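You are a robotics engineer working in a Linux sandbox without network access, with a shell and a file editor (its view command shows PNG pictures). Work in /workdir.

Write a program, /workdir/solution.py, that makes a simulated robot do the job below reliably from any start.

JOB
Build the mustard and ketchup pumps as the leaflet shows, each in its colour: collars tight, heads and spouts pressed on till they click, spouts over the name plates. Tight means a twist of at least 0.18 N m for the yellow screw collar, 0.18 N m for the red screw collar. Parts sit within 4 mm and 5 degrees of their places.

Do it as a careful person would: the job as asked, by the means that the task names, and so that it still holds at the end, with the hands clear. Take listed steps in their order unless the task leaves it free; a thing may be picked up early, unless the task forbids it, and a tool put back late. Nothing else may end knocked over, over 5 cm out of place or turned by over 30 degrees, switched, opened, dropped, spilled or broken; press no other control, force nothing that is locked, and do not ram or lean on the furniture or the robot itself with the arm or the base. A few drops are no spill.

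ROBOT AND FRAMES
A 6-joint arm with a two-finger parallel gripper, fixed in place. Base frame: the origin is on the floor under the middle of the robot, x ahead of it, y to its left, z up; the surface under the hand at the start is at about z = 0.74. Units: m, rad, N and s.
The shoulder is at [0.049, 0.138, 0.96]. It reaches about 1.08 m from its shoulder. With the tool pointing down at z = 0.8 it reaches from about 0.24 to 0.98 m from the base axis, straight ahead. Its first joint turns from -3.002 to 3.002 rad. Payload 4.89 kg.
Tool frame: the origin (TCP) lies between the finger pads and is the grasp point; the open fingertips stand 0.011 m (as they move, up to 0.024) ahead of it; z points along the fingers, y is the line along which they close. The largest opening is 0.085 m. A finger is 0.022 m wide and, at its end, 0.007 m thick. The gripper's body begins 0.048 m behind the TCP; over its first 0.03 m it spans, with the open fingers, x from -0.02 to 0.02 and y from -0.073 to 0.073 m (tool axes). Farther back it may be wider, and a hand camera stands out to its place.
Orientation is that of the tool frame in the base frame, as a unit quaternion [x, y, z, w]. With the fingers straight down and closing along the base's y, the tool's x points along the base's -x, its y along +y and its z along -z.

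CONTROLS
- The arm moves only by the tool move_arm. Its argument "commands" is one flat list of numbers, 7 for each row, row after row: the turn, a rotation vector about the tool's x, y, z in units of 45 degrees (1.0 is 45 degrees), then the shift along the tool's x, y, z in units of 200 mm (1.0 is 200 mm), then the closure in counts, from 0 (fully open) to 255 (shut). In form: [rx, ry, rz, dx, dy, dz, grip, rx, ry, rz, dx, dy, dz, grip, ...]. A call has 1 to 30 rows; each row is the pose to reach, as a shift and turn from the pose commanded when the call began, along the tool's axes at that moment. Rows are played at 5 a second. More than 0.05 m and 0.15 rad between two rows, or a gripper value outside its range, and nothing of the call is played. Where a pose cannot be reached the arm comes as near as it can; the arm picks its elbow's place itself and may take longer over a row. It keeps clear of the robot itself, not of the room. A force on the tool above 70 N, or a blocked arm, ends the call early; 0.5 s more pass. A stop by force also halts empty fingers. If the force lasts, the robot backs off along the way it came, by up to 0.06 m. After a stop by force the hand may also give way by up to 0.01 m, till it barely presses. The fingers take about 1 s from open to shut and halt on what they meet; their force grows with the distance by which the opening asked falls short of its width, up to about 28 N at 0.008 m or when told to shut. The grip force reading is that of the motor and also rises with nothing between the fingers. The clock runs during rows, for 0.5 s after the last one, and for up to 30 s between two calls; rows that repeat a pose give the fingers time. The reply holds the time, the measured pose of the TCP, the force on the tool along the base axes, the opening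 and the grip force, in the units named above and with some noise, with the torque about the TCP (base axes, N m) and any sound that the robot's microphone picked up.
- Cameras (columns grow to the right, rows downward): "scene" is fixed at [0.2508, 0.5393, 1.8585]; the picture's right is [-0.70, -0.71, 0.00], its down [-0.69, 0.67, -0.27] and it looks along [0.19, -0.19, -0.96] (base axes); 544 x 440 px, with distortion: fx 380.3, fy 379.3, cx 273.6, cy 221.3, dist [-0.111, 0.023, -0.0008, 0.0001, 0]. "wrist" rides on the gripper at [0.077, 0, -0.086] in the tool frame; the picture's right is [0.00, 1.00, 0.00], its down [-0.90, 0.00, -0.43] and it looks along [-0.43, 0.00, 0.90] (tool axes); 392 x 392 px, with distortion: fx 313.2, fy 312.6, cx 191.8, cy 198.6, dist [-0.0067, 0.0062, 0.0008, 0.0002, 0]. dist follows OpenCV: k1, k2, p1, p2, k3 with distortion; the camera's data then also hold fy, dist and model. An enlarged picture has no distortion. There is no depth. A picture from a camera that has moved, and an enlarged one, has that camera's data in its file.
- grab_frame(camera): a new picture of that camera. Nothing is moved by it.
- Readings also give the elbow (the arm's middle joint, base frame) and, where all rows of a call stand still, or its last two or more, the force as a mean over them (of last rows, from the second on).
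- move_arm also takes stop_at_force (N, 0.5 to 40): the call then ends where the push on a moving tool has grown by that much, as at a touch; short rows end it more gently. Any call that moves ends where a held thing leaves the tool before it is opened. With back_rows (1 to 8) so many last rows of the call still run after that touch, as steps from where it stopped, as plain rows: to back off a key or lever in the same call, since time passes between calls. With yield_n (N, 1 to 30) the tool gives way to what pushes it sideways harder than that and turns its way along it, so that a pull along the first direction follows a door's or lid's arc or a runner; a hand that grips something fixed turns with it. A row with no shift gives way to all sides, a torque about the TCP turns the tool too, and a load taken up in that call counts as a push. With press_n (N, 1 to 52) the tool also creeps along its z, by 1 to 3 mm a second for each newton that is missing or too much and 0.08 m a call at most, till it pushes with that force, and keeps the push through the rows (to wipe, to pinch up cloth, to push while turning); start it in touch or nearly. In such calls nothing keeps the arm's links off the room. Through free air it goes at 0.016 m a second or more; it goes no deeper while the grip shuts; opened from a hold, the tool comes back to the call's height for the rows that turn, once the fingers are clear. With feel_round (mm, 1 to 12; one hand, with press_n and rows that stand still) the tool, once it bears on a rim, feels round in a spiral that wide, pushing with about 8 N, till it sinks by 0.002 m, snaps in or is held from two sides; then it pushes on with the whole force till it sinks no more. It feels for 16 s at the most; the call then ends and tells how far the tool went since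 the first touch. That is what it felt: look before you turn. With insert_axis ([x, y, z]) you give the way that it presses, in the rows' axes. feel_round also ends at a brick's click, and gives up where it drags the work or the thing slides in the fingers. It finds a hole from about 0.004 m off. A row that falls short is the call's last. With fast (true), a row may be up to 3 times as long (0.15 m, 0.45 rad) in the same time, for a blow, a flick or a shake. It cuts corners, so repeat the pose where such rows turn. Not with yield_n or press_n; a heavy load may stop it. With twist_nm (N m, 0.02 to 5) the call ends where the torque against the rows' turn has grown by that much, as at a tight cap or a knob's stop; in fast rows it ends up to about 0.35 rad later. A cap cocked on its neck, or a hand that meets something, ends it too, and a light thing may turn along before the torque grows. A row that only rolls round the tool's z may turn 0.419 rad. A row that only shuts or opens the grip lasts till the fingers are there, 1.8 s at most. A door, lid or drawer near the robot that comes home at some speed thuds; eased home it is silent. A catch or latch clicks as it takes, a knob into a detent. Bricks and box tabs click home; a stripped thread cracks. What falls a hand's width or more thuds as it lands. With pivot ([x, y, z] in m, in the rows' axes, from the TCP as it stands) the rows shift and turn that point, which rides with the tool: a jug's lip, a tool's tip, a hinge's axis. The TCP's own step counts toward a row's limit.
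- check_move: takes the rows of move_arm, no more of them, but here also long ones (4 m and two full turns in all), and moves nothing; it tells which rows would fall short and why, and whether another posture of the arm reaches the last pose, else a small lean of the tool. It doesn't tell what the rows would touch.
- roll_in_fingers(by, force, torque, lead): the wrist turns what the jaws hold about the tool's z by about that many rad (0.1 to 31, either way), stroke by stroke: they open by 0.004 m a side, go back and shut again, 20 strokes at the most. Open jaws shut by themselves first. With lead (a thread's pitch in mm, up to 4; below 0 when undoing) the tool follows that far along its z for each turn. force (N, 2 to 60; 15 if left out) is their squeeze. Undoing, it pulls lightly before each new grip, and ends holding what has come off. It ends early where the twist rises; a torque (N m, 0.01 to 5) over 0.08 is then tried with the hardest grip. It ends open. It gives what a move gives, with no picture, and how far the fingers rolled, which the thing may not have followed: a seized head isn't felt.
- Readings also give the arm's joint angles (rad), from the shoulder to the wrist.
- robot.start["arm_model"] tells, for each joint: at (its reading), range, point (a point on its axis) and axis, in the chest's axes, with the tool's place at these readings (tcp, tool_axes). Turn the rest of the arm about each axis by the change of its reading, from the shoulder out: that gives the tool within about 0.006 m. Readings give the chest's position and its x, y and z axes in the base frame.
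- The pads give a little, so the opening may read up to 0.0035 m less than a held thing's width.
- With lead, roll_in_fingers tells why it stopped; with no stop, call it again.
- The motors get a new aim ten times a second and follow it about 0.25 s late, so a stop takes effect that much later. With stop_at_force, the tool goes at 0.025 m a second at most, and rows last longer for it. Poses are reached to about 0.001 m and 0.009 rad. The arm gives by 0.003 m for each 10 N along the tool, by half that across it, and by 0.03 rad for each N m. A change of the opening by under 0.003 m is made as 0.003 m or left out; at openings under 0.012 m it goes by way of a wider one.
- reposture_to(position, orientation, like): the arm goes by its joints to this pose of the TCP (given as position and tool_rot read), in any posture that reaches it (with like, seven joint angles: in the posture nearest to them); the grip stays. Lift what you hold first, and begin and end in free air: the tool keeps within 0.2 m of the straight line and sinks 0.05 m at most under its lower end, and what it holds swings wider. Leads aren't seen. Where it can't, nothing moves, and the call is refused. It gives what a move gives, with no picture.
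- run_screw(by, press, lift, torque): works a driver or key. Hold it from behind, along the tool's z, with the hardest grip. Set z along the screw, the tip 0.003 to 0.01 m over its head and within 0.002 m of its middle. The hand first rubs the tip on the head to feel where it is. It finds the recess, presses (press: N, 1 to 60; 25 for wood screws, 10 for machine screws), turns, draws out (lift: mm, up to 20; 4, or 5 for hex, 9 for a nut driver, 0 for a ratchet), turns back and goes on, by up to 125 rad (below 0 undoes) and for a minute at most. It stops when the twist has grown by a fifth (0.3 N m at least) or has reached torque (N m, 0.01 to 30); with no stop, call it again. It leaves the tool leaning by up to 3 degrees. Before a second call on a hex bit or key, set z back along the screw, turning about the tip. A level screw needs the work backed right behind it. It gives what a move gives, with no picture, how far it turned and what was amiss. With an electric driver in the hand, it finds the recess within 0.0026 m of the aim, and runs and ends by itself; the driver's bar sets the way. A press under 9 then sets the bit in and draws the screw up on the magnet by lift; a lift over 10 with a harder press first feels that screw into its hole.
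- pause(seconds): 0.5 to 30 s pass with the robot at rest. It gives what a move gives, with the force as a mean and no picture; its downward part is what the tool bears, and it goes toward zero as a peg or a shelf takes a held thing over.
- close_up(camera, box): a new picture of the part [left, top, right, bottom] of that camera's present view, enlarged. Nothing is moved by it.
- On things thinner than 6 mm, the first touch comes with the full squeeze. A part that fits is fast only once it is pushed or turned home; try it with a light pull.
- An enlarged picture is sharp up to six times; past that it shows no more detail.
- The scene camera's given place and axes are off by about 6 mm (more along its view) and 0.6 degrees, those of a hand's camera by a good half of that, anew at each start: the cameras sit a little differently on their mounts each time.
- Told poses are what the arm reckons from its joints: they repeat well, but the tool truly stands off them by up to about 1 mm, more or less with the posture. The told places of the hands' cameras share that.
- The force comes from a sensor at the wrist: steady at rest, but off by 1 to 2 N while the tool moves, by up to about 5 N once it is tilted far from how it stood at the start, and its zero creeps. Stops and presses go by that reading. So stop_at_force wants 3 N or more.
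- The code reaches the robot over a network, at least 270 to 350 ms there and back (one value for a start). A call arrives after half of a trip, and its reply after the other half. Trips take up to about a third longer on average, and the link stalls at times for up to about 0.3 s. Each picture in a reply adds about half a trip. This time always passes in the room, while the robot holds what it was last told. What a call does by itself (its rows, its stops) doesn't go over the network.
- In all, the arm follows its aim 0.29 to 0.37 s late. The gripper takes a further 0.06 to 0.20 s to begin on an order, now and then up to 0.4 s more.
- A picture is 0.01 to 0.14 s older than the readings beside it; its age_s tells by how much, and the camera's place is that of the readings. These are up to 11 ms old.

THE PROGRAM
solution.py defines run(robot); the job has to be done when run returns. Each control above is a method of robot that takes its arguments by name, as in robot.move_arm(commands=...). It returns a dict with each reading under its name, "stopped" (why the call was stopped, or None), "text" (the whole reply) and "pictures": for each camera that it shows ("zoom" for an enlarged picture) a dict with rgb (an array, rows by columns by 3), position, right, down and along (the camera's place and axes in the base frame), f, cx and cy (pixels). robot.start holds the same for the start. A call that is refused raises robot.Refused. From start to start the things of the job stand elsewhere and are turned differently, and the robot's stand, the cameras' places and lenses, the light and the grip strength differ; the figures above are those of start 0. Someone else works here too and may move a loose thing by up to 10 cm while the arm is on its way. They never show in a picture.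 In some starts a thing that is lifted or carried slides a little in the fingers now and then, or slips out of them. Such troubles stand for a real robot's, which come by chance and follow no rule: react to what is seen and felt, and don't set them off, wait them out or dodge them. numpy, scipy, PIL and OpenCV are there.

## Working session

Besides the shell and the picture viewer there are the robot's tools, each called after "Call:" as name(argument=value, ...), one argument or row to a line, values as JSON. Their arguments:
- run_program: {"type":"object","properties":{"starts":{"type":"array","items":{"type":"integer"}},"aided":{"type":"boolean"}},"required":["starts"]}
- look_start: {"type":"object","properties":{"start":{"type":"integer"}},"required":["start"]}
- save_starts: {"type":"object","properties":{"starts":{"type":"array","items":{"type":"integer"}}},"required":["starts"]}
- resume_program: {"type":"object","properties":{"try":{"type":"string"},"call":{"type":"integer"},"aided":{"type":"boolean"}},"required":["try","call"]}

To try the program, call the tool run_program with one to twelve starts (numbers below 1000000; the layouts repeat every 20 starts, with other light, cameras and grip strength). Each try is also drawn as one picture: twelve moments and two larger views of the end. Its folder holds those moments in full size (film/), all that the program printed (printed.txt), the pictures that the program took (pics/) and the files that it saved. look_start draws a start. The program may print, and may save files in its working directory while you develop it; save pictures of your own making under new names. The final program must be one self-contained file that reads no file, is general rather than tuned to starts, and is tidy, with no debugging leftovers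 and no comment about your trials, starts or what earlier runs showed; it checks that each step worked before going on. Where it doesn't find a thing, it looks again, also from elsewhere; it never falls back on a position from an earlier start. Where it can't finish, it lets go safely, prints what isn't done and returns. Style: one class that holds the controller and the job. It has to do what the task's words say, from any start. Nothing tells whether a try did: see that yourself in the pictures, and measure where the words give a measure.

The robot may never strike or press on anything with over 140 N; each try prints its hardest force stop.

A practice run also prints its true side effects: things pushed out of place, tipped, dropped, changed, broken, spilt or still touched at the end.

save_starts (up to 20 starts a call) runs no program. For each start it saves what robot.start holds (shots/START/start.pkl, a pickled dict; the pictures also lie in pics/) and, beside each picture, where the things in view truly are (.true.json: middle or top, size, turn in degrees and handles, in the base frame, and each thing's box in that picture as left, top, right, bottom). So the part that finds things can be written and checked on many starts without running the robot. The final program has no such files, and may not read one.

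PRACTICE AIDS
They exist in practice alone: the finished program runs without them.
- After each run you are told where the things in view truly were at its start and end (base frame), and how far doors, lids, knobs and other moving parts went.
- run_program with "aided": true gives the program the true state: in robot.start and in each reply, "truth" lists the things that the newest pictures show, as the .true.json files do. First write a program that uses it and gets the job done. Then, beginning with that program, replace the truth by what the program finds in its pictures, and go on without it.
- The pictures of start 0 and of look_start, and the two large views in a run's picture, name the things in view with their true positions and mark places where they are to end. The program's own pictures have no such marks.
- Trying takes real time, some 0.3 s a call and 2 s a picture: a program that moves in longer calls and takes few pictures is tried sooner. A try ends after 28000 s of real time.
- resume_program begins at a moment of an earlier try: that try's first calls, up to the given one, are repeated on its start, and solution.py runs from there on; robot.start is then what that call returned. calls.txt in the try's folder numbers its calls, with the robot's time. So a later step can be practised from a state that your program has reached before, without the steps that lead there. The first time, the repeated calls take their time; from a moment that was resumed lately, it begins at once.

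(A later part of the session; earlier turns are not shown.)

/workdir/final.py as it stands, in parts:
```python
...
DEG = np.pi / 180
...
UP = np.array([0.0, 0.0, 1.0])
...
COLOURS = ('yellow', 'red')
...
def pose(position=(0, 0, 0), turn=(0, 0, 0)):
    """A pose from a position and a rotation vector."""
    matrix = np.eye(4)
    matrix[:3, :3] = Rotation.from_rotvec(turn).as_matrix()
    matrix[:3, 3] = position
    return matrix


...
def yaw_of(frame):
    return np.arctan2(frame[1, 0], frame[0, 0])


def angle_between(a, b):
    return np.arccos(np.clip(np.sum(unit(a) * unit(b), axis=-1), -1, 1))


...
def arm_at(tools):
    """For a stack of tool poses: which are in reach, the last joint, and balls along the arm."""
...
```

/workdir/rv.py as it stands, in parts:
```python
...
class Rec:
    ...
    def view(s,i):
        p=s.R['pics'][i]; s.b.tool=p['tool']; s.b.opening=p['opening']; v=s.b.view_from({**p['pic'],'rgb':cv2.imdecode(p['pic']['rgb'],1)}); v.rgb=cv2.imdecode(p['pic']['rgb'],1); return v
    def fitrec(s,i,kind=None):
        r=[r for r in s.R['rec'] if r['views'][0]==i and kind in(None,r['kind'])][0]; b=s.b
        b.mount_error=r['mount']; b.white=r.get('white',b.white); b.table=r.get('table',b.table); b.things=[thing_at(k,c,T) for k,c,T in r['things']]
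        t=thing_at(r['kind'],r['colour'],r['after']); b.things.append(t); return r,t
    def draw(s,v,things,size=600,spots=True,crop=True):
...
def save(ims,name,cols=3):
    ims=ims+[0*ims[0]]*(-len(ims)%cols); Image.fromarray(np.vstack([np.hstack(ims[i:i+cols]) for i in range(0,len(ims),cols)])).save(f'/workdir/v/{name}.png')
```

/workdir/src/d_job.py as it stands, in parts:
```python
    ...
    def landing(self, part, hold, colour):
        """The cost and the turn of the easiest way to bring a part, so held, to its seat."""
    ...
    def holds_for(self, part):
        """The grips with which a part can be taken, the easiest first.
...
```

```bash
cd /workdir; cat > t51.py <<'E'
from rv import *
R=Rec('032_start63'); b=R.b; ims=[]
for i in (79,80,81,90,91):
    r,t=R.fitrec(i,'spout'); v=R.view(i); 
    if i==81: t.pose=r['before']
    ims.append(R.draw(v,[t],500,spots=False,crop=i not in(81,)))
r,t=R.fitrec(81,'spout'); v=R.view(81); t.pose=r['before']; ims.append(R.draw(v,[t],500,spots=False))
save(ims,'a')
r,t=R.fitrec(91,'spout')
for p,c in zip(b.pumps.values(),COLOURS):
    p['stand']=b.things[0]
    for o in b.things:
        if o.kind in('plate','head','collar') and o.colour==c: p[o.kind]=o
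H=b.holds_for(t); print(len(H))
for h in H[:40]: print(round(h.cost,1),h.centre*1000,round(yaw_of(h.tool)/DEG),round(angle_between(h.tool[:3,2],-UP)/DEG),h.spare,arm_at((t.pose@h.tool)[None]).roll, b.landing(t,h,'yellow'))
E
python3 t51.py
```

```text
248
1.3 [ 0.  0. 41.] 105 0 0.02 [-1.43] (np.float64(inf), np.float64(0.0))
1.4 [ 0.  0. 41.] 105 5 0.02 [-1.39] (np.float64(inf), np.float64(0.0))
1.5 [ 0.  0. 41.] 105 0 0.02 [-1.43] (np.float64(inf), np.float64(0.0))
1.6 [ 0.  0. 41.] 105 0 0.02 [-1.43] (np.float64(inf), np.float64(0.0))
1.7 [ 0.  0. 41.] 105 5 0.02 [-1.39] (np.float64(inf), np.float64(0.0))
1.9 [ 0.  0. 41.] 105 5 0.02 [-1.39] (np.float64(inf), np.float64(0.0))
2.2 [ 0.  0. 41.] 105 15 0.02 [-1.33] (np.float64(inf), np.float64(0.0))
2.4 [ 0.  0. 41.] 105 5 0.02 [-1.46] (np.float64(inf), np.float64(0.0))
2.4 [ 0.  0. 41.] -75 0 0.02 [1.72] (np.float64(inf), np.float64(0.0))
2.4 [ 0.  0. 41.] 105 10 0.02 [-1.36] (np.float64(inf), np.float64(0.0))
2.5 [ 0.  0. 41.] -75 5 0.02 [1.75] (np.float64(inf), np.float64(0.0))
2.5 [ 0.  0. 41.] 105 5 0.02 [-1.46] (np.float64(inf), np.float64(0.0))
2.6 [ 0.  0. 41.] -75 0 0.02 [1.72] (np.float64(inf), np.float64(0.0))
2.6 [ 0.  0. 41.] 105 5 0.02 [-1.46] (np.float64(inf), np.float64(0.0))
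2.7 [ 0.  0. 41.] 90 5 0.02 [-1.13] (np.float64(inf), np.float64(0.0))
2.7 [ 0.  0. 41.] 90 0 0.02 [-1.16] (np.float64(inf), np.float64(0.0))
2.7 [ 0.  0. 41.] -75 0 0.02 [1.72] (np.float64(inf), np.float64(0.0))
2.8 [ 0.  0. 41.] -75 5 0.02 [1.75] (np.float64(inf), np.float64(0.0))
2.8 [ 0.  0. 41.] 90 10 0.02 [-1.1] (np.float64(inf), np.float64(0.0))
2.9 [ 0.  0. 41.] 90 5 0.02 [-1.13] (np.float64(inf), np.float64(0.0))
2.9 [ 0.  0. 41.] 90 0 0.02 [-1.16] (np.float64(inf), np.float64(0.0))
3.0 [ 0.  0. 41.] -75 5 0.02 [1.75] (np.float64(inf), np.float64(0.0))
3.0 [ 0.  0. 41.] 90 10 0.02 [-1.1] (np.float64(inf), np.float64(0.0))
3.1 [ 0.  0. 41.] -75 15 0.02 [1.82] (np.float64(inf), np.float64(0.0))
3.1 [ 0.  0. 41.] 90 15 0.02 [-1.07] (np.float64(inf), np.float64(0.0))
3.1 [ 0.  0. 41.] 105 20 0.02 [-1.29] (np.float64(inf), np.float64(0.0))
3.1 [ 0.  0. 41.] 90 5 0.02 [-1.13] (np.float64(inf), np.float64(0.0))
3.2 [ 0.  0. 41.] 90 0 0.02 [-1.16] (np.float64(inf), np.float64(0.0))
3.2 [ 0.  0. 41.] 90 10 0.02 [-1.1] (np.float64(inf), np.float64(0.0))
3.3 [ 0.  0. 41.] 90 15 0.02 [-1.06] (np.float64(inf), np.float64(0.0))
3.4 [ 0.  0. 41.] -75 10 0.02 [1.78] (np.float64(inf), np.float64(0.0))
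3.4 [ 0.  0. 41.] 105 10 0.02 [-1.49] (np.float64(inf), np.float64(0.0))
3.4 [ 0.  0. 41.] 90 15 0.02 [-1.06] (np.float64(inf), np.float64(0.0))
3.5 [ 0.  0. 41.] -75 5 0.02 [1.68] (np.float64(inf), np.float64(0.0))
3.5 [ 0.  0. 41.] 90 20 0.02 [-1.03] (np.float64(inf), np.float64(0.0))
3.6 [ 0.  0. 41.] -75 5 0.02 [1.68] (np.float64(inf), np.float64(0.0))
3.6 [ 0.  0. 41.] 90 20 0.02 [-1.03] (np.float64(inf), np.float64(0.0))
3.7 [ 0.  0. 41.] -75 5 0.02 [1.68] (np.float64(inf), np.float64(0.0))
3.8 [ 0.  0. 41.] 90 20 0.02 [-1.03] (np.float64(inf), np.float64(0.0))
3.8 [ 0.  0. 41.] -75 20 0.02 [1.85] (np.float64(inf), np.float64(0.0))
```

View /workdir/v/a.png

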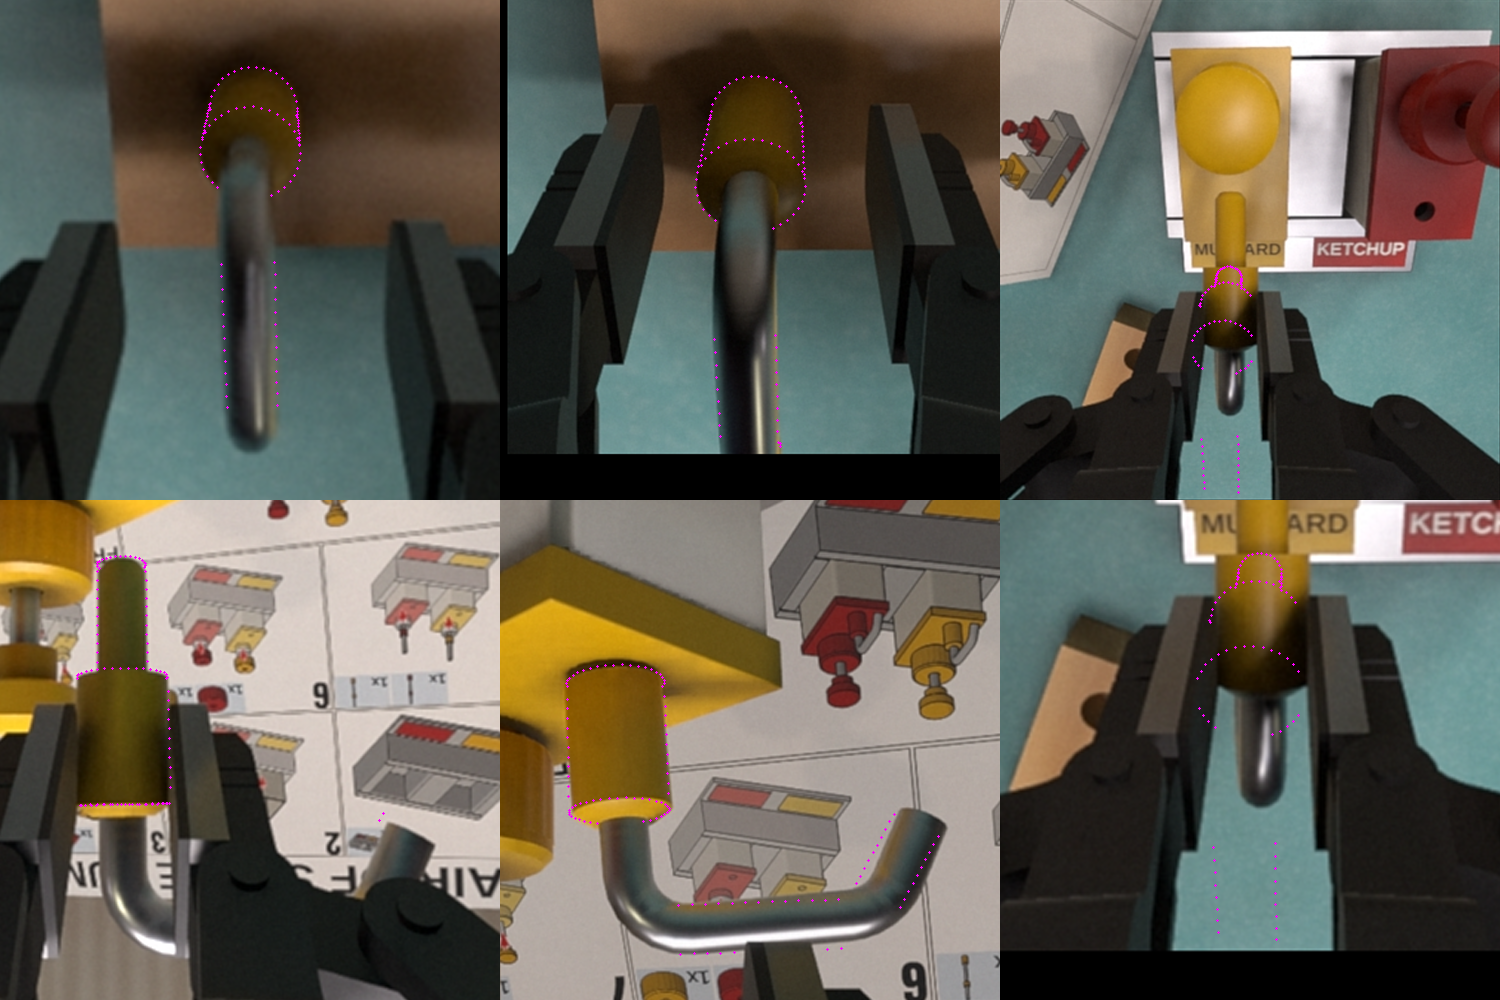

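```bash
cd /workdir; sed -n '/STEP spout red/,$p' runs/032_start58/log.txt | cut -c1-170 | head -40; echo; sed -n '/STEP spout yellow/,/STEP spout red/p' runs/032_start67/log.txt | cut -c1-170 | head -70; echo;  sed -n '/STEP spout red/,$p' runs/032_start62/log.txt | cut -c1-170 | head -40
```

```text
[470 1129s 2427r] STEP spout red
[470 1129s 2441r]  hold cost 2.31 centre [ 0.  0. 41.] yaw -75 spare 20 tilt 6 roll -0.51 at [0.752, -0.105, 0.806]
[477 1148s 2459r]   fit spout v95 m=0.56 paint=0.71  d [ 0.1   0.49 -0.  ] [ 0.16 -0.28 -0.22]  
[480 1154s 2464r]   fit spout v96 m=0.63 paint=0.78  d [ 0.5  -0.24  0.02] [-0.13 -0.05 -0.39]  
[485 1163s 2477r]   fit spout v97 m=0.32 paint=0.42 hand d [-0.09  0.14 -0.41] [0.07 0.71 0.66]  
[485 1163s 2479r]   fit spout v97 m=0.29 paint=0.36 hand d [-4.24  0.59 -0.68] [-0.31 -3.52 -0.58]  
[485 1163s 2480r]   fit spout v97 m=0.40 paint=0.28 hand d [-6.96  0.26 -4.36] [ -1.03 -14.18   1.05]  
[485 1163s 2480r] TROUBLE RuntimeError: the spout is not seen in the fingers
[485 1163s 2480r]  set_down [ 0.76 -0.1   0.75]
[487 1170s 2486r]    reply move_arm stopped: stopped in row 6: the force on the tool changed by as much a heard: None F [0.5, 0.6, 0.8] p [0.7527, -0.1035, 0.834] w 0.017
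[488 1172s 2488r]  set_down [ 0.6  -0.23  0.74]
[490 1178s 2494r]    reply move_arm stopped: stopped in row 11: the force on the tool changed by as much  heard: None F [0.5, 0.5, 0.7] p [0.6, -0.2288, 0.7997] w 0.0176 
[492 1181s 2496r] STEP spout red
[503 1200s 2617r]  weigh 33 spout v98 220.50/0.65 at [586, -231, 752] inc 86; 207.28/0.70 at [593, -248, 772] inc 86; 119.64/0.62 at [585, -232, 743] inc 97; 115.36/0.47 
[512 1244s 2659r]  weigh 6 spout v101 185.90/0.58 at [586, -231, 747] inc 90; 118.14/0.49 at [593, -249, 772] inc 89; 57.61/0.35 at [583, -233, 750] inc 105; 26.91/0.28 a
[512 1244s 2660r]   fit spout v101 m=0.46 paint=0.74  d [ 0.19 -0.14  0.  ] [-0.    0.   -0.23]  
[512 1244s 2660r] NOTE search_at spout [ 0.58 -0.22  0.78] True 154.72/0.77 at [586, -231, 746] inc 90 
[512 1244s 2664r]  hold cost 7.02 centre [ 0.  0. 35.] yaw 180 spare 20 tilt 45 roll 1.88 at [0.577, -0.257, 0.768]
[519 1267s 2687r]   fit spout v104 m=0.65 paint=0.74  d [-0.58 -0.01 -0.05] [0.05 0.75 0.35]  
[522 1272s 2693r]   fit spout v105 m=0.76 paint=0.71  d [-0.16 -0.25 -0.04] [0.16 0.21 0.05]  
[528 1284s 2712r]   fit spout v106 m=0.62 paint=0.81 hand d [-0.72  0.61 -0.06] [-0.14 -0.49  1.18]  
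[528 1284s 2713r]   fit plate v106 m=0.86 paint=0.91  d [ 0.46 -0.76 -0.  ] [-0.02  0.08  1.9 ]  
[530 1290s 2723r]    reply move_arm stopped: stopped in row 8: the force on the tool changed by as much a heard: None F [-1.6, 2.5, 2.0] p [0.6964, 0.194, 0.8857] w 0.017
[531 1291s 2727r]  insert True [0 0] dz 0.8 w 17.9
[535 1296s 2736r]   fit spout v107 m=0.45 paint=0.89  d [-0.06 -0.07 -0.59] [ 0.24 -0.67 -0.9 ]  
[535 1296s 2737r] NOTE spout clicked False yaw vs seat/stand/plate [np.float64(29.1), np.float64(30.0), np.float64(28.2)] 
[535 1296s 2744r]  hold cost 3.58 centre [ 0.  0. 41.] yaw -75 spare 20 tilt 6 roll -0.72 at [0.705, 0.176, 0.888]
[540 1312s 2760r]   fit spout v108 m=0.48 paint=0.85  d [ 0.63  0.02 -0.  ] [ 0.3  -0.15 -2.46]  
[543 1318s 2766r]   fit spout v109 m=0.53 paint=0.91  d [-0.11  0.55  0.  ] [ 0.12 -0.43  0.21]  
[546 1324s 2787r]    reply move_arm stopped: stopped in row 4: the force on the tool changed by as much a heard: snap F [0.1, 0.1, 2.5] p [0.7059, 0.1772, 0.8871] w 0.017
[551 1330s 2800r]   fit spout v110 m=0.61 paint=0.74  d [ 0.28 -0.22  1.38] [0.33 0.24 3.75]  
[551 1330s 2801r] NOTE spout clicked True yaw vs seat/stand/plate [np.float64(3.9), np.float64(4.8), np.float64(3.0)] 
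[551 1330s 2801r] STEP spout red
[551 1330s 2805r]  hold cost 2.08 centre [ 0.  0. 41.] yaw -75 spare 20 tilt 0 roll -0.26 at [0.708, 0.177, 0.889]
[556 1341s 2816r]   fit spout v111 m=0.62 paint=0.85  d [ 0.07 -0.38  0.01] [-0.04 -0.1  -0.05]  
[559 1347s 2821r]   fit spout v112 m=0.59 paint=0.91  d [-0.18  0.2   0.01] [-0.05 -0.17  0.06]  
[561 1351s 2832r]    reply move_arm stopped:  heard: pop F [0.3, 0.8, 0.1] p [0.7084, 0.1765, 0.8885] w 0.0176 
[562 1353s 2840r]    reply move_arm stopped: stopped in row 4: the force on the tool changed by as much a heard: snap F [-1.2, 1.5, 3.4] p [0.7076, 0.1771, 0.8883] w 0.01
[567 1359s 2852r]   fit spout v113 m=0.67 paint=0.79  d [ 0.1  -0.04  0.5 ] [ 0.24 -0.01 -0.14]  
[567 1359s 2852r] NOTE spout clicked True yaw vs seat/stand/plate [np.float64(-0.3), np.float64(0.6), np.float64(-1.2)] 

[588 1186s 2400r] STEP spout yellow
[588 1186s 2403r]  hold cost 2.78 centre [ 0.  0. 41.] yaw -75 spare 20 tilt 16 roll 0.21 at [0.907, 0.433, 0.806]
[594 1200s 2416r]   fit spout v106 m=0.71 paint=0.75  d [ 0.09  0.5  -0.01] [ 0.14 -0.5   0.35]  
[597 1205s 2421r]   fit spout v107 m=0.67 paint=0.77  d [ 0.19 -0.29  0.01] [-0.24  0.07  0.18]  
[603 1216s 2434r]   fit spout v108 m=0.27 paint=0.48 hand d [ 0.49 -0.61  0.37] [-0.08 -0.42 -1.6 ]  
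[603 1216s 2436r]   fit spout v108 m=0.29 paint=0.38 hand d [-0.43  0.19  2.45] [ -0.25 -11.47  -0.16]  
[603 1216s 2437r]   fit spout v108 m=0.36 paint=0.58 hand d [-16.58   0.1   -2.77] [ -0.94 -27.41  -0.3 ]  
[603 1216s 2437r] TROUBLE RuntimeError: the spout is not seen in the fingers
[603 1216s 2437r]  set_down [0.91 0.43 0.75]
[606 1226s 2452r]    reply move_arm stopped: stopped in row 10: the force on the tool changed by as much  heard: None F [-0.6, 1.9, 0.6] p [0.9063, 0.4333, 0.8142] w 0.01
[608 1228s 2455r] STEP spout yellow
[608 1228s 2459r]  hold cost 2.78 centre [ 0.  0. 41.] yaw -75 spare 20 tilt 16 roll 0.21 at [0.906, 0.433, 0.814]
[615 1238s 2469r]   fit spout v109 m=0.21 paint=0.51  d [-1.8   1.98 -0.  ] [-0.51 -0.07 -2.3 ]  
[615 1238s 2469r] TROUBLE RuntimeError: the spout is not where it was expected
[616 1240s 2471r] STEP spout yellow
[628 1258s 2627r]  weigh 32 spout v110 99.09/0.40 at [897, 445, 782] inc 89; 80.06/0.37 at [915, 403, 780] inc 89; 51.02/0.32 at [895, 419, 814] inc 116; 46.49/0.31 at [8
[640 1303s 2658r]  weigh 6 spout v113 141.34/0.49 at [897, 446, 783] inc 89; 129.65/0.47 at [915, 404, 781] inc 89; 4.49/0.21 at [910, 422, 819] inc 65; 0.89/0.20 at [893
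[640 1303s 2659r]   fit spout v113 m=0.43 paint=0.70  d [ 0.46  0.22 -0.  ] [ 0.   -0.   -0.19]  
[640 1303s 2659r] NOTE search_at spout [0.89 0.44 0.79] True 135.43/0.71 at [897, 446, 780] inc 90 
[640 1303s 2660r]  hold cost 7.40 centre [ 0.  0. 35.] yaw -0 spare 20 tilt 45 roll -0.13 at [0.89, 0.42, 0.802]
[646 1317s 2674r]   fit spout v116 m=0.50 paint=0.77  d [-0.11 -0.1   0.01] [-0.23  0.14 -0.08]  
[649 1322s 2680r]   fit spout v117 m=0.57 paint=0.77  d [-0.    0.64  0.07] [-0.44 -0.33  0.12]  
[654 1332s 2696r]   fit spout v118 m=0.40 paint=0.76 hand d [-1.26  0.73 -0.83] [ 0.03 -0.33 -0.35]  
[654 1332s 2698r]   fit spout v118 m=0.48 paint=0.79 hand d [-1.73  0.88 -0.39] [-0.07 -0.36 -0.42]  
[654 1332s 2699r]   fit spout v118 m=0.48 paint=0.79 hand d [-2.98  0.78  1.24] [-0.62 -0.41 -0.06]  
[654 1332s 2701r]   fit plate v118 m=0.59 paint=0.79  d [-0.57 -0.79  0.04] [ 0.   -0.02  0.72]  
[659 1342s 2720r]  insert True [0 0] dz 0.0 w 18.0
[663 1346s 2727r]   fit spout v119 m=0.48 paint=0.92  d [-0.42 -0.55  0.53] [ 1.16 -0.87  1.68]  
[663 1346s 2727r] NOTE spout clicked False yaw vs seat/stand/plate [np.float64(31.5), np.float64(31.8), np.float64(31.3)] 
[663 1346s 2736r]  hold cost 3.08 centre [ 0.  0. 41.] yaw 105 spare 20 tilt 2 roll 2.19 at [0.83, 0.11, 0.889]
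[669 1368s 2757r]   fit spout v120 m=0.46 paint=0.54  d [ 0.54 -0.15  0.  ] [0.76 0.   0.83]  
[672 1373s 2763r]   fit spout v121 m=0.53 paint=0.55  d [-0.16  0.09  0.01] [ 0.35 -0.04  0.51]  
[675 1379s 2781r]    reply move_arm stopped: stopped in row 4: the force on the tool changed by as much a heard: None F [1.1, -0.3, 2.8] p [0.8321, 0.1107, 0.8866] w 0.01
[681 1386s 2800r]   fit spout v122 m=0.38 paint=0.52  d [-0.35  0.24  1.26] [ 0.11 -0.64  0.47]  
[681 1386s 2800r] NOTE spout clicked False yaw vs seat/stand/plate [np.float64(0.5), np.float64(0.8), np.float64(0.3)] 
[681 1386s 2800r] STEP spout yellow
[681 1386s 2805r]  hold cost 1.40 centre [ 0.  0. 41.] yaw 105 spare 20 tilt 1 roll 2.74 at [0.83, 0.11, 0.888]
[686 1397s 2817r]   fit spout v123 m=0.41 paint=0.48  d [-0.29  0.25 -0.02] [0.57 0.04 0.76]  
[689 1402s 2824r]   fit spout v124 m=0.38 paint=0.52  d [-0.41 -0.12  0.01] [ 0.41 -0.24  1.32]  
[693 1410s 2841r]    reply move_arm stopped: stopped in row 4: the force on the tool changed by as much a heard: None F [0.2, -0.2, 2.7] p [0.8308, 0.1104, 0.8863] w 0.01
[699 1416s 2861r]   fit spout v125 m=0.47 paint=0.49  d [-0.19  0.16  0.56] [ 0.36 -0.14  2.21]  
[699 1416s 2862r] NOTE spout clicked False yaw vs seat/stand/plate [np.float64(2.2), np.float64(2.4), np.float64(1.9)] 
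[699 1416s 2862r] STEP spout yellow
[699 1416s 2865r]  hold cost 1.40 centre [ 0.  0. 41.] yaw 105 spare 20 tilt 1 roll 2.71 at [0.83, 0.11, 0.887]
[704 1426s 2877r]   fit spout v126 m=0.49 paint=0.49  d [-0.14  0.15 -0.02] [ 0.21 -0.03  0.8 ]  
[707 1432s 2882r]   fit spout v127 m=0.36 paint=0.51  d [-0.45 -0.34  0.  ] [ 0.32 -0.31  0.7 ]  
[716 1444s 2916r]   fit spout v128 m=0.51 paint=0.52  d [-0.2  -0.01  1.29] [ 0.35 -0.55  2.07]  
[716 1444s 2916r] NOTE spout clicked False yaw vs seat/stand/plate [np.float64(2.1), np.float64(2.4), np.float64(1.9)] 
[716 1444s 2916r] STEP spout yellow
[716 1444s 2921r]  hold cost 1.49 centre [ 0.  0. 41.] yaw 105 spare 20 tilt 1 roll 2.70 at [0.83, 0.11, 0.886]
[721 1455s 2931r]   fit spout v129 m=0.46 paint=0.51  d [-0.08  0.13 -0.  ] [ 0.03 -0.2  -0.06]  
[724 1460s 2939r]   fit spout v130 m=0.34 paint=0.53  d [-0.59 -0.08  0.02] [ 0.18 -0.3   0.92]  
[733 1473s 2973r]   fit spout v131 m=0.49 paint=0.51  d [-0.24  0.01  1.44] [ 0.45 -0.56  2.89]  
[733 1473s 2973r] NOTE spout clicked False yaw vs seat/stand/plate [np.float64(3.1), np.float64(3.3), np.float64(2.8)] 
[733 1473s 2973r] STEP spout yellow
[733 1473s 2978r]  hold cost 1.48 centre [ 0.  0. 41.] yaw 105 spare 20 tilt 1 roll 2.69 at [0.83, 0.11, 0.886]
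[738 1484s 2992r]   fit spout v132 m=0.49 paint=0.50  d [-0.02  0.09 -0.01] [ 0.05 -0.06  0.56]  
[741 1489s 3000r]   fit spout v133 m=0.33 paint=0.53  d [-0.52 -0.17  0.02] [ 0.4  -0.18  1.4 ]  
[750 1501s 3031r]   fit spout v134 m=0.50 paint=0.52  d [-0.17 -0.04  1.35] [ 0.52 -0.42  2.75]  
[750 1501s 3031r] NOTE spout clicked False yaw vs seat/stand/plate [np.float64(2.7), np.float64(3.0), np.float64(2.4)] 
[750 1501s 3031r] STEP spout yellow
[750 1501s 3037r]  hold cost 1.61 centre [ 0.  0. 41.] yaw 105 spare 20 tilt 1 roll 2.70 at [0.83, 0.11, 0.886]
[755 1512s 3051r]   fit spout v135 m=0.46 paint=0.52  d [-0.22  0.17 -0.01] [-0.01 -0.14 -0.42]  
[758 1518s 3056r]   fit spout v136 m=0.33 paint=0.56  d [-0.69 -0.23  0.02] [ 0.41 -0.28  1.31]  
[762 1524s 3074r]    reply move_arm stopped: stopped in row 3: the force on the tool changed by as much a heard: None F [0.4, 0.5, 2.7] p [0.8303, 0.1106, 0.8838] w 0.018
[768 1531s 3092r]   fit spout v137 m=0.50 paint=0.52  d [-0.07  0.24  0.8 ] [-0.09 -0.19  2.43]  
[768 1531s 3092r] NOTE spout clicked False yaw vs seat/stand/plate [np.float64(2.4), np.float64(2.6), np.float64(2.1)] 
[768 1531s 3092r] STEP spout yellow
[768 1531s 3100r]  hold cost 1.65 centre [ 0.  0. 41.] yaw 105 spare 20 tilt 1 roll 2.70 at [0.83, 0.11, 0.887]
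[773 1543s 3113r]   fit spout v138 m=0.46 paint=0.53  d [ 0.11 -0.04 -0.01] [-0.28 -0.19 -0.47]  

[491 1134s 2416r] STEP spout red
[491 1134s 2424r]  hold cost 1.15 centre [ 0.  0. 41.] yaw 90 spare 20 tilt 6 roll 2.32 at [0.732, -0.136, 0.806]
[498 1152s 2436r]   fit spout v98 m=0.71 paint=0.73  d [ 0.46  0.87 -0.01] [0.36 0.02 0.27]  
[501 1158s 2442r]   fit spout v99 m=0.80 paint=0.83  d [-0.03 -0.35 -0.  ] [ 0.32 -0.06 -0.65]  
[509 1173s 2456r]   fit spout v100 m=0.71 paint=0.87 hand d [ 1.05 -0.03  1.03] [ 0.15 -0.38  0.1 ]  
[509 1173s 2458r]   fit plate v100 m=0.81 paint=0.74  d [0.71 1.68 0.16] [-0.01 -0.02  1.91]  
[513 1181s 2464r]    reply move_arm stopped: stopped in row 8: the force on the tool changed by as much a heard: None F [0.1, -0.2, 0.6] p [0.6655, 0.2624, 0.8893] w 0.01
[514 1182s 2466r]  insert True [0 0] dz 0.3 w 17.9
[518 1187s 2471r]   fit spout v101 m=0.67 paint=0.89  d [ 0.25 -0.35  0.7 ] [ 0.09  0.78 -2.03]  
[518 1187s 2471r] NOTE spout clicked False yaw vs seat/stand/plate [np.float64(-1.8), np.float64(-1.4), np.float64(-2.2)] 
[518 1187s 2488r]  hold cost 0.79 centre [ 0.  0. 41.] yaw 90 spare 20 tilt 1 roll 0.22 at [0.664, 0.262, 0.889]
[523 1201s 2499r]   fit spout v102 m=0.61 paint=0.81  d [ 0.15 -0.71 -0.01] [-0.52  0.1  -0.24]  
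[526 1206s 2505r]   fit spout v103 m=0.31 paint=0.86  d [0.04 0.14 0.02] [-0.12  0.01  0.16]  
[526 1206s 2505r] TROUBLE RuntimeError: the spout is not where it was expected
[527 1209s 2506r] STEP spout red
[537 1226s 2674r]  weigh 33 spout v104 192.81/0.69 at [686, 261, 869] inc 3; 109.32/0.44 at [725, 240, 781] inc 75; 96.43/0.42 at [724, 251, 782] inc 77; 88.75/0.47 at [7
[546 1270s 2714r]  weigh 2 spout v107 202.27/0.69 at [686, 262, 868] inc 3; 8.26/0.22 at [703, 235, 820] inc 25 
[546 1270s 2714r] NOTE search_at spout [0.69 0.26 0.87] True 138.73/0.74 at [686, 262, 868] inc 3 
[546 1270s 2722r]  hold cost 0.89 centre [ 0.  0. 41.] yaw 90 spare 20 tilt 3 roll 0.21 at [0.664, 0.262, 0.889]
[551 1288s 2739r]   fit spout v110 m=0.64 paint=0.88  d [ 0.15 -0.48 -0.01] [-0.11 -0.11  0.36]  
[554 1294s 2746r]   fit spout v111 m=0.41 paint=0.67  d [-0.    0.41  0.  ] [-0.17 -0.02 -0.09]  
[557 1299s 2759r]    reply move_arm stopped:  heard: snap F [-0.9, 0.1, 20.3] p [0.6627, 0.2622, 0.8822] w 0.0179 
[562 1305s 2770r]   fit spout v112 m=0.67 paint=0.89  d [ 0.34 -0.01  2.62] [ 0.09  0.64 -0.84]  
[562 1305s 2770r] NOTE spout clicked True yaw vs seat/stand/plate [np.float64(-1.1), np.float64(-0.6), np.float64(-1.5)] 
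[563 1307s 2772r] END
```

```bash
cd /workdir; for s in 65 68; do grep -B8 -A14 "TROUBLE.*well is not" runs/032_start$s/log.txt | cut -c1-170 | tail -24; echo; done
```

```text
[140 339s 1098r]    reply move_arm stopped: stopped in row 14: the force on the tool changed by as much  heard: None F [0.5, 0.2, 1.8] p [0.5313, 0.3076, 0.8438] w 0.056 
[141 340s 1099r]  insert True [0 0] dz -0.3 w 56.0
[145 345s 1103r]   fit well v36 m=0.69 paint=0.93  d [-0.11 -0.13 -0.17] [ 0.06 -0.17  0.33]  
[145 345s 1103r] STEP plate yellow
[145 345s 1116r]  hold cost 0.13 centre [ 0.  0. 13.] yaw -90 spare 20 tilt 0 roll -1.35 at [0.387, 0.574, 0.768]
[151 358s 1130r]   fit plate v37 m=0.60 paint=0.94  d [ 0.06  0.43 -0.05] [0.01 0.01 0.01]  
[154 364s 1136r]   fit plate v38 m=0.74 paint=0.92  d [-0.16 -0.01 -0.04] [-0.01 -0.    0.04]  
[160 374s 1150r]   fit plate v39 m=0.72 paint=0.94 hand d [-0.39  0.04 -0.16] [-0.01 -0.12 -0.  ]  
[160 374s 1151r]   fit well v39 m=0.32 paint=0.37  d [-0.26  0.06 -0.  ] [-0.01 -0.01  0.25]  
[160 374s 1151r] TROUBLE RuntimeError: the well is not where it was expected
[160 374s 1151r]  set_down [0.39 0.57 0.74]
[163 383s 1164r]    reply move_arm stopped: stopped in row 11: the force on the tool changed by as much  heard: None F [0.2, -0.5, 1.2] p [0.3876, 0.5747, 0.7675] w 0.057
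[165 386s 1168r] STEP plate yellow
[207 452s 1242r]  detect stand None 12 [0.39] 0.39/0.00 at [474, 300, 771] inc 0 
[213 467s 1258r]   fit stand v52 m=0.72 paint=0.84  d [ 0.31 -0.01  0.  ] [ 0.  0. -0.]  
[222 485s 1333r]  weigh 24 well v54 260.43/0.70 at [432, 340, 798] inc 1; 136.07/0.50 at [493, 300, 845] inc 95; 122.01/0.46 at [436, 319, 848] inc 95; 111.86/0.47 at [46
[231 529s 1371r]  weigh 6 well v57 252.62/0.68 at [433, 341, 797] inc 1; 83.73/0.36 at [457, 331, 828] inc 89; 40.97/0.27 at [450, 326, 846] inc 57; 33.22/0.26 at [432, 3
[231 529s 1371r] NOTE search_at well [0.43 0.34 0.8 ] True 0.40/0.00 at [433, 341, 797] inc 1 
[231 529s 1371r] STEP plate yellow
[231 529s 1375r]  hold cost 0.14 centre [ 0.  0. 13.] yaw -90 spare 20 tilt 0 roll -1.35 at [0.387, 0.575, 0.768]
[237 545s 1390r]   fit plate v60 m=0.60 paint=0.93  d [ 1.01  0.15 -0.04] [ 0.01  0.01 -0.09]  
[240 550s 1395r]   fit plate v61 m=0.74 paint=0.95  d [-0.16  0.12  0.16] [ 0.02  0.02 -0.03]  
[246 561s 1408r]   fit plate v62 m=0.72 paint=0.95 hand d [-0.88  0.09 -0.25] [-0.03  0.11  0.03]  
[246 561s 1408r]   fit well v62 m=0.33 paint=0.37  d [-0.31  0.27 -0.01] [-0.01 -0.01  0.15]  

[201 438s 1289r]  insert False [0 0] dz 17.8 w 58.0
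[204 441s 1296r]   fit plate v45 m=0.58 paint=0.88 hand d [-0.41 -0.03  0.08] [-0.1   5.44 -0.12]  
[204 441s 1296r]   fit well v45 m=0.37 paint=0.75  d [ 1.49 -1.69 -0.01] [ 0.05  0.05 -0.08]  
[208 448s 1307r]    reply move_arm stopped: stopped in row 5: the force on the tool changed by as much a heard: None F [0.0, -0.1, -0.7] p [0.8559, 0.1895, 0.872] w 0.058
[210 450s 1311r]  insert False [0 0] dz 18.1 w 58.0
[213 453s 1317r]   fit plate v46 m=0.32 paint=0.76 hand d [-1.3  -0.53 -1.66] [0.09 4.17 1.14]  
[213 453s 1319r]   fit plate v46 m=0.63 paint=0.89 hand d [-0.2  -0.08 -0.38] [-0.01 10.04 -0.1 ]  
[213 453s 1320r]   fit well v46 m=0.20 paint=0.51  d [ 1.34 -2.33 -0.01] [0.08 0.04 1.24]  
[213 453s 1320r] TROUBLE RuntimeError: the well is not where it was expected
[213 453s 1320r]  set_down [0.46 0.62 0.74]
[217 466s 1338r]    reply move_arm stopped: stopped in row 11: the force on the tool changed by as much  heard: None F [0.0, -0.1, 0.5] p [0.4572, 0.6179, 0.7674] w 0.058
[219 470s 1341r] STEP plate yellow
[260 536s 1416r]  detect stand None 12 [0.24] 0.24/0.00 at [794, 185, 771] inc 0 
[266 552s 1432r]   fit stand v59 m=0.69 paint=0.80  d [0.39 0.41 0.  ] [0.  0.  0.2]  
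[275 569s 1502r]  weigh 24 well v61 233.36/0.65 at [850, 196, 797] inc 1; 140.93/0.47 at [865, 209, 823] inc 86; 115.56/0.43 at [822, 191, 827] inc 85; 88.38/0.33 at [872
[284 613s 1542r]  weigh 6 well v64 231.26/0.64 at [850, 196, 798] inc 1; 118.73/0.40 at [822, 194, 827] inc 90; 72.23/0.34 at [866, 209, 820] inc 89; 62.69/0.29 at [833, 
[284 613s 1542r] NOTE search_at well [0.85 0.19 0.8 ] True 0.40/0.00 at [850, 196, 798] inc 1 
[284 613s 1542r] STEP plate yellow
[284 613s 1552r]  hold cost 0.12 centre [ 0.  0. 13.] yaw 90 spare 20 tilt 0 roll 0.03 at [0.459, 0.62, 0.768]
[290 634s 1570r]   fit plate v67 m=0.54 paint=0.88  d [ 1.8  -0.03 -0.03] [-0.07  0.07 -0.03]  
[293 639s 1574r]   fit plate v68 m=0.62 paint=0.86  d [-0.02  0.37  0.04] [-0.07  0.08  0.03]  
[299 652s 1589r]   fit plate v69 m=0.65 paint=0.83 hand d [ 0.93 -0.16  0.47] [-0.12  0.61 -0.02]  
[299 652s 1589r]   fit well v69 m=0.56 paint=0.71  d [-0.43  0.4  -0.  ] [-0.01 -0.01  0.17]  
```

```bash
cd /workdir; sed -n '/STEP spout yellow/,/STEP spout red/p' runs/032_start67/log.txt | cut -c1-200 | tail -n +70; grep -E "heard" runs/032_start67/log.txt | awk -F'[][ ]' '$2>=650' | sed 's/stopped: stopped in row/row/; s/the force on the tool changed by as much//' | cut -c1-170; echo; sed -n '/STEP plate yellow/,/TROUBLE.*well is not/p' runs/032_start68/log.txt | cut -c1-170 | head -24
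```

```text
[773 1543s 3113r]   fit spout v138 m=0.46 paint=0.53  d [ 0.11 -0.04 -0.01] [-0.28 -0.19 -0.47]  
[776 1548s 3120r]   fit spout v139 m=0.35 paint=0.55  d [-0.65 -0.21  0.01] [ 0.26 -0.31  1.15]  
[786 1562s 3151r]   fit spout v140 m=0.49 paint=0.56  d [-0.06 -0.05  1.11] [ 0.55 -0.09  2.88]  
[786 1562s 3151r] NOTE spout clicked False yaw vs seat/stand/plate [np.float64(2.7), np.float64(3.0), np.float64(2.4)] 
[786 1562s 3151r] STEP spout yellow
[786 1562s 3160r]  hold cost 1.68 centre [ 0.  0. 41.] yaw 105 spare 20 tilt 0 roll 2.70 at [0.83, 0.11, 0.886]
[791 1573s 3172r]   fit spout v141 m=0.45 paint=0.55  d [-0.33  0.07 -0.03] [-0.05 -0.05  0.89]  
[794 1579s 3179r]   fit spout v142 m=0.29 paint=0.58  d [-0.9  -0.34  0.02] [ 0.31 -0.45  1.19]  
[794 1579s 3179r] TROUBLE RuntimeError: the spout is not where it was expected
[795 1581s 3182r] STEP spout yellow
[807 1604s 3305r]  weigh 32 spout v143 175.72/0.66 at [812, 102, 869] inc 4; 93.26/0.48 at [761, 113, 773] inc 81; 87.76/0.39 at [762, 65, 780] inc 136; 83.39/0.40 at [763, 80, 788] inc 48 
[816 1649s 3341r]  weigh 1 spout v146 133.74/0.54 at [812, 102, 868] inc 3 
[816 1649s 3341r] NOTE search_at spout [0.81 0.11 0.86] True 135.43/0.71 at [812, 102, 868] inc 3 
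[816 1649s 3350r]  hold cost 2.03 centre [ 0.  0. 41.] yaw 105 spare 20 tilt 8 roll 2.36 at [0.831, 0.111, 0.889]
[822 1670s 3367r]   fit spout v149 m=0.72 paint=0.75  d [ 0.17 -0.58 -0.01] [-0.17 -0.08  0.  ]  
[825 1675s 3372r]   fit spout v150 m=0.78 paint=0.83  d [ 0.04 -0.17  0.  ] [ 0.12  0.12 -0.17]  
[828 1681s 3383r]    reply move_arm stopped: stopped in row 4: the force on the tool changed by as much a heard: snap F [0.6, 0.6, 2.6] p [0.8322, 0.1113, 0.8874] w 0.0176 
[833 1687s 3393r]   fit spout v151 m=0.70 paint=0.74  d [-0.49  0.08  0.5 ] [ 0.15 -0.41  0.16]  
[833 1687s 3393r] NOTE spout clicked True yaw vs seat/stand/plate [np.float64(0.5), np.float64(0.7), np.float64(0.2)] 
[833 1687s 3393r] STEP spout red
[675 1379s 2781r]    reply move_arm row 4:  a heard: None F [1.1, -0.3, 2.8] p [0.8321, 0.1107, 0.8866] w 0.018 
[693 1410s 2841r]    reply move_arm row 4:  a heard: None F [0.2, -0.2, 2.7] p [0.8308, 0.1104, 0.8863] w 0.0176 
[762 1524s 3074r]    reply move_arm row 3:  a heard: None F [0.4, 0.5, 2.7] p [0.8303, 0.1106, 0.8838] w 0.018 
[828 1681s 3383r]    reply move_arm row 4:  a heard: snap F [0.6, 0.6, 2.6] p [0.8322, 0.1113, 0.8874] w 0.0176 
[852 1725s 3443r]    reply move_arm row 8:  a heard: None F [0.0, 0.7, 0.9] p [0.8427, 0.0073, 0.8889] w 0.0176 
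[868 1753s 3497r]    reply move_arm row 4:  a heard: snap F [0.4, 0.5, 2.9] p [0.8436, 0.0075, 0.8875] w 0.0176 

[115 253s 813r] STEP plate yellow
[115 253s 813r] NOTE shift plate
[115 253s 814r]  hold cost 3.64 centre [ 0. 30. 13.] yaw 90 spare 20 tilt 30 roll 0.22 at [0.822, 0.683, 0.766]
[121 266s 828r]   fit plate v30 m=0.54 paint=0.95  d [1.84 0.76 0.21] [-0.03  0.05 -0.36]  
[124 272s 835r]   fit plate v31 m=0.59 paint=0.86  d [0.87 0.67 0.41] [-0.03  0.04 -0.02]  
[129 279s 845r]   fit plate v32 m=0.20 paint=0.36 hand d [-0.5  -0.15 -0.35] [0.03 0.12 0.45]  
[129 279s 846r]   fit plate v32 m=0.21 paint=0.40 hand d [ 0.62  0.18 -1.21] [-0.1   1.44 -0.09]  
[129 279s 847r]   fit plate v32 m=0.56 paint=0.63 hand d [ 7.86  0.07 22.76] [-1.29 24.55 -1.06]  
[129 279s 847r]  set_down [0.46 0.62 0.74]
[130 282s 850r]    reply move_arm stopped: stopped in row 1: the held thing left the tool; the commande heard: None F [-0.7, -0.4, -1.1] p [0.8238, 0.6834, 0.8157] w 0.04
[130 282s 850r] TROUBLE RuntimeError: the plate was lost: it slipped out of the fingers
[131 284s 851r] STEP plate yellow
[147 306s 1137r]  weigh 26 plate v33 334.99/0.53 at [864, 695, 754] inc 1; 207.25/0.57 at [863, 695, 752] inc 180; 131.31/0.34 at [826, 680, 756] inc 4; 123.75/0.42 at [8
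[160 353s 1185r]  weigh 6 plate v36 364.93/0.56 at [864, 696, 754] inc 1; 258.62/0.67 at [863, 695, 752] inc 180; 191.44/0.41 at [826, 682, 755] inc 1; 169.69/0.38 at [85
[160 353s 1186r]   fit plate v36 m=0.50 paint=0.93  d [-0.24 -0.04 -0.  ] [ 0.    0.   -0.06]  
[160 353s 1186r] NOTE search_at plate [0.86 0.7  0.77] True 0.17/0.00 at [863, 696, 754] inc 0 
[160 353s 1187r] NOTE shift plate
[160 353s 1187r]  hold cost 5.68 centre [ 0. 20. 25.] yaw 120 spare 20 tilt 35 roll -0.28 at [0.836, 0.678, 0.784]
[166 371s 1204r]   fit plate v39 m=0.57 paint=0.94  d [0.19 0.12 0.14] [ 0.01  0.02 -0.04]  
[169 377s 1210r]   fit plate v40 m=0.61 paint=0.93  d [0.25 0.52 0.2 ] [-0.04  0.08  0.13]  
[173 382s 1218r]   fit plate v41 m=0.62 paint=0.94 hand d [-0.12 -1.04 -0.68] [-0.24  0.33 -0.82]  
[173 382s 1218r]  set_down [0.46 0.62 0.74]
[176 392s 1231r]    reply move_arm stopped: stopped in row 11: the force on the tool changed by as much  heard: None F [-0.3, -0.2, -1.8] p [0.4413, 0.5936, 0.7842] w 0.0
[178 395s 1233r] STEP plate yellow
```

```bash
cd /workdir; cat > t52.py <<'E'
from rv import *
ims=[]
for run,L in (('032_start58',[(97,'spout',1)]),('032_start67',[(108,'spout',1),(121,'spout',0),(130,'spout',0),(131,'spout',0)]),('032_start62',[(103,'spout',0)]),('032_start65',[(39,'well',0)]),('032_start68',[(44,'well',0),(46,'well',0)])):
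    R=Rec(run)
    for i,k,bf in L:
        r,t=R.fitrec(i,k); v=R.view(i)
        if bf: t.pose=r['before']
        ims.append(R.draw(v,[t],500,spots=False,crop=k=='well'))
save(ims,'a')
E
python3 t52.py
```

```text
(no output)
```

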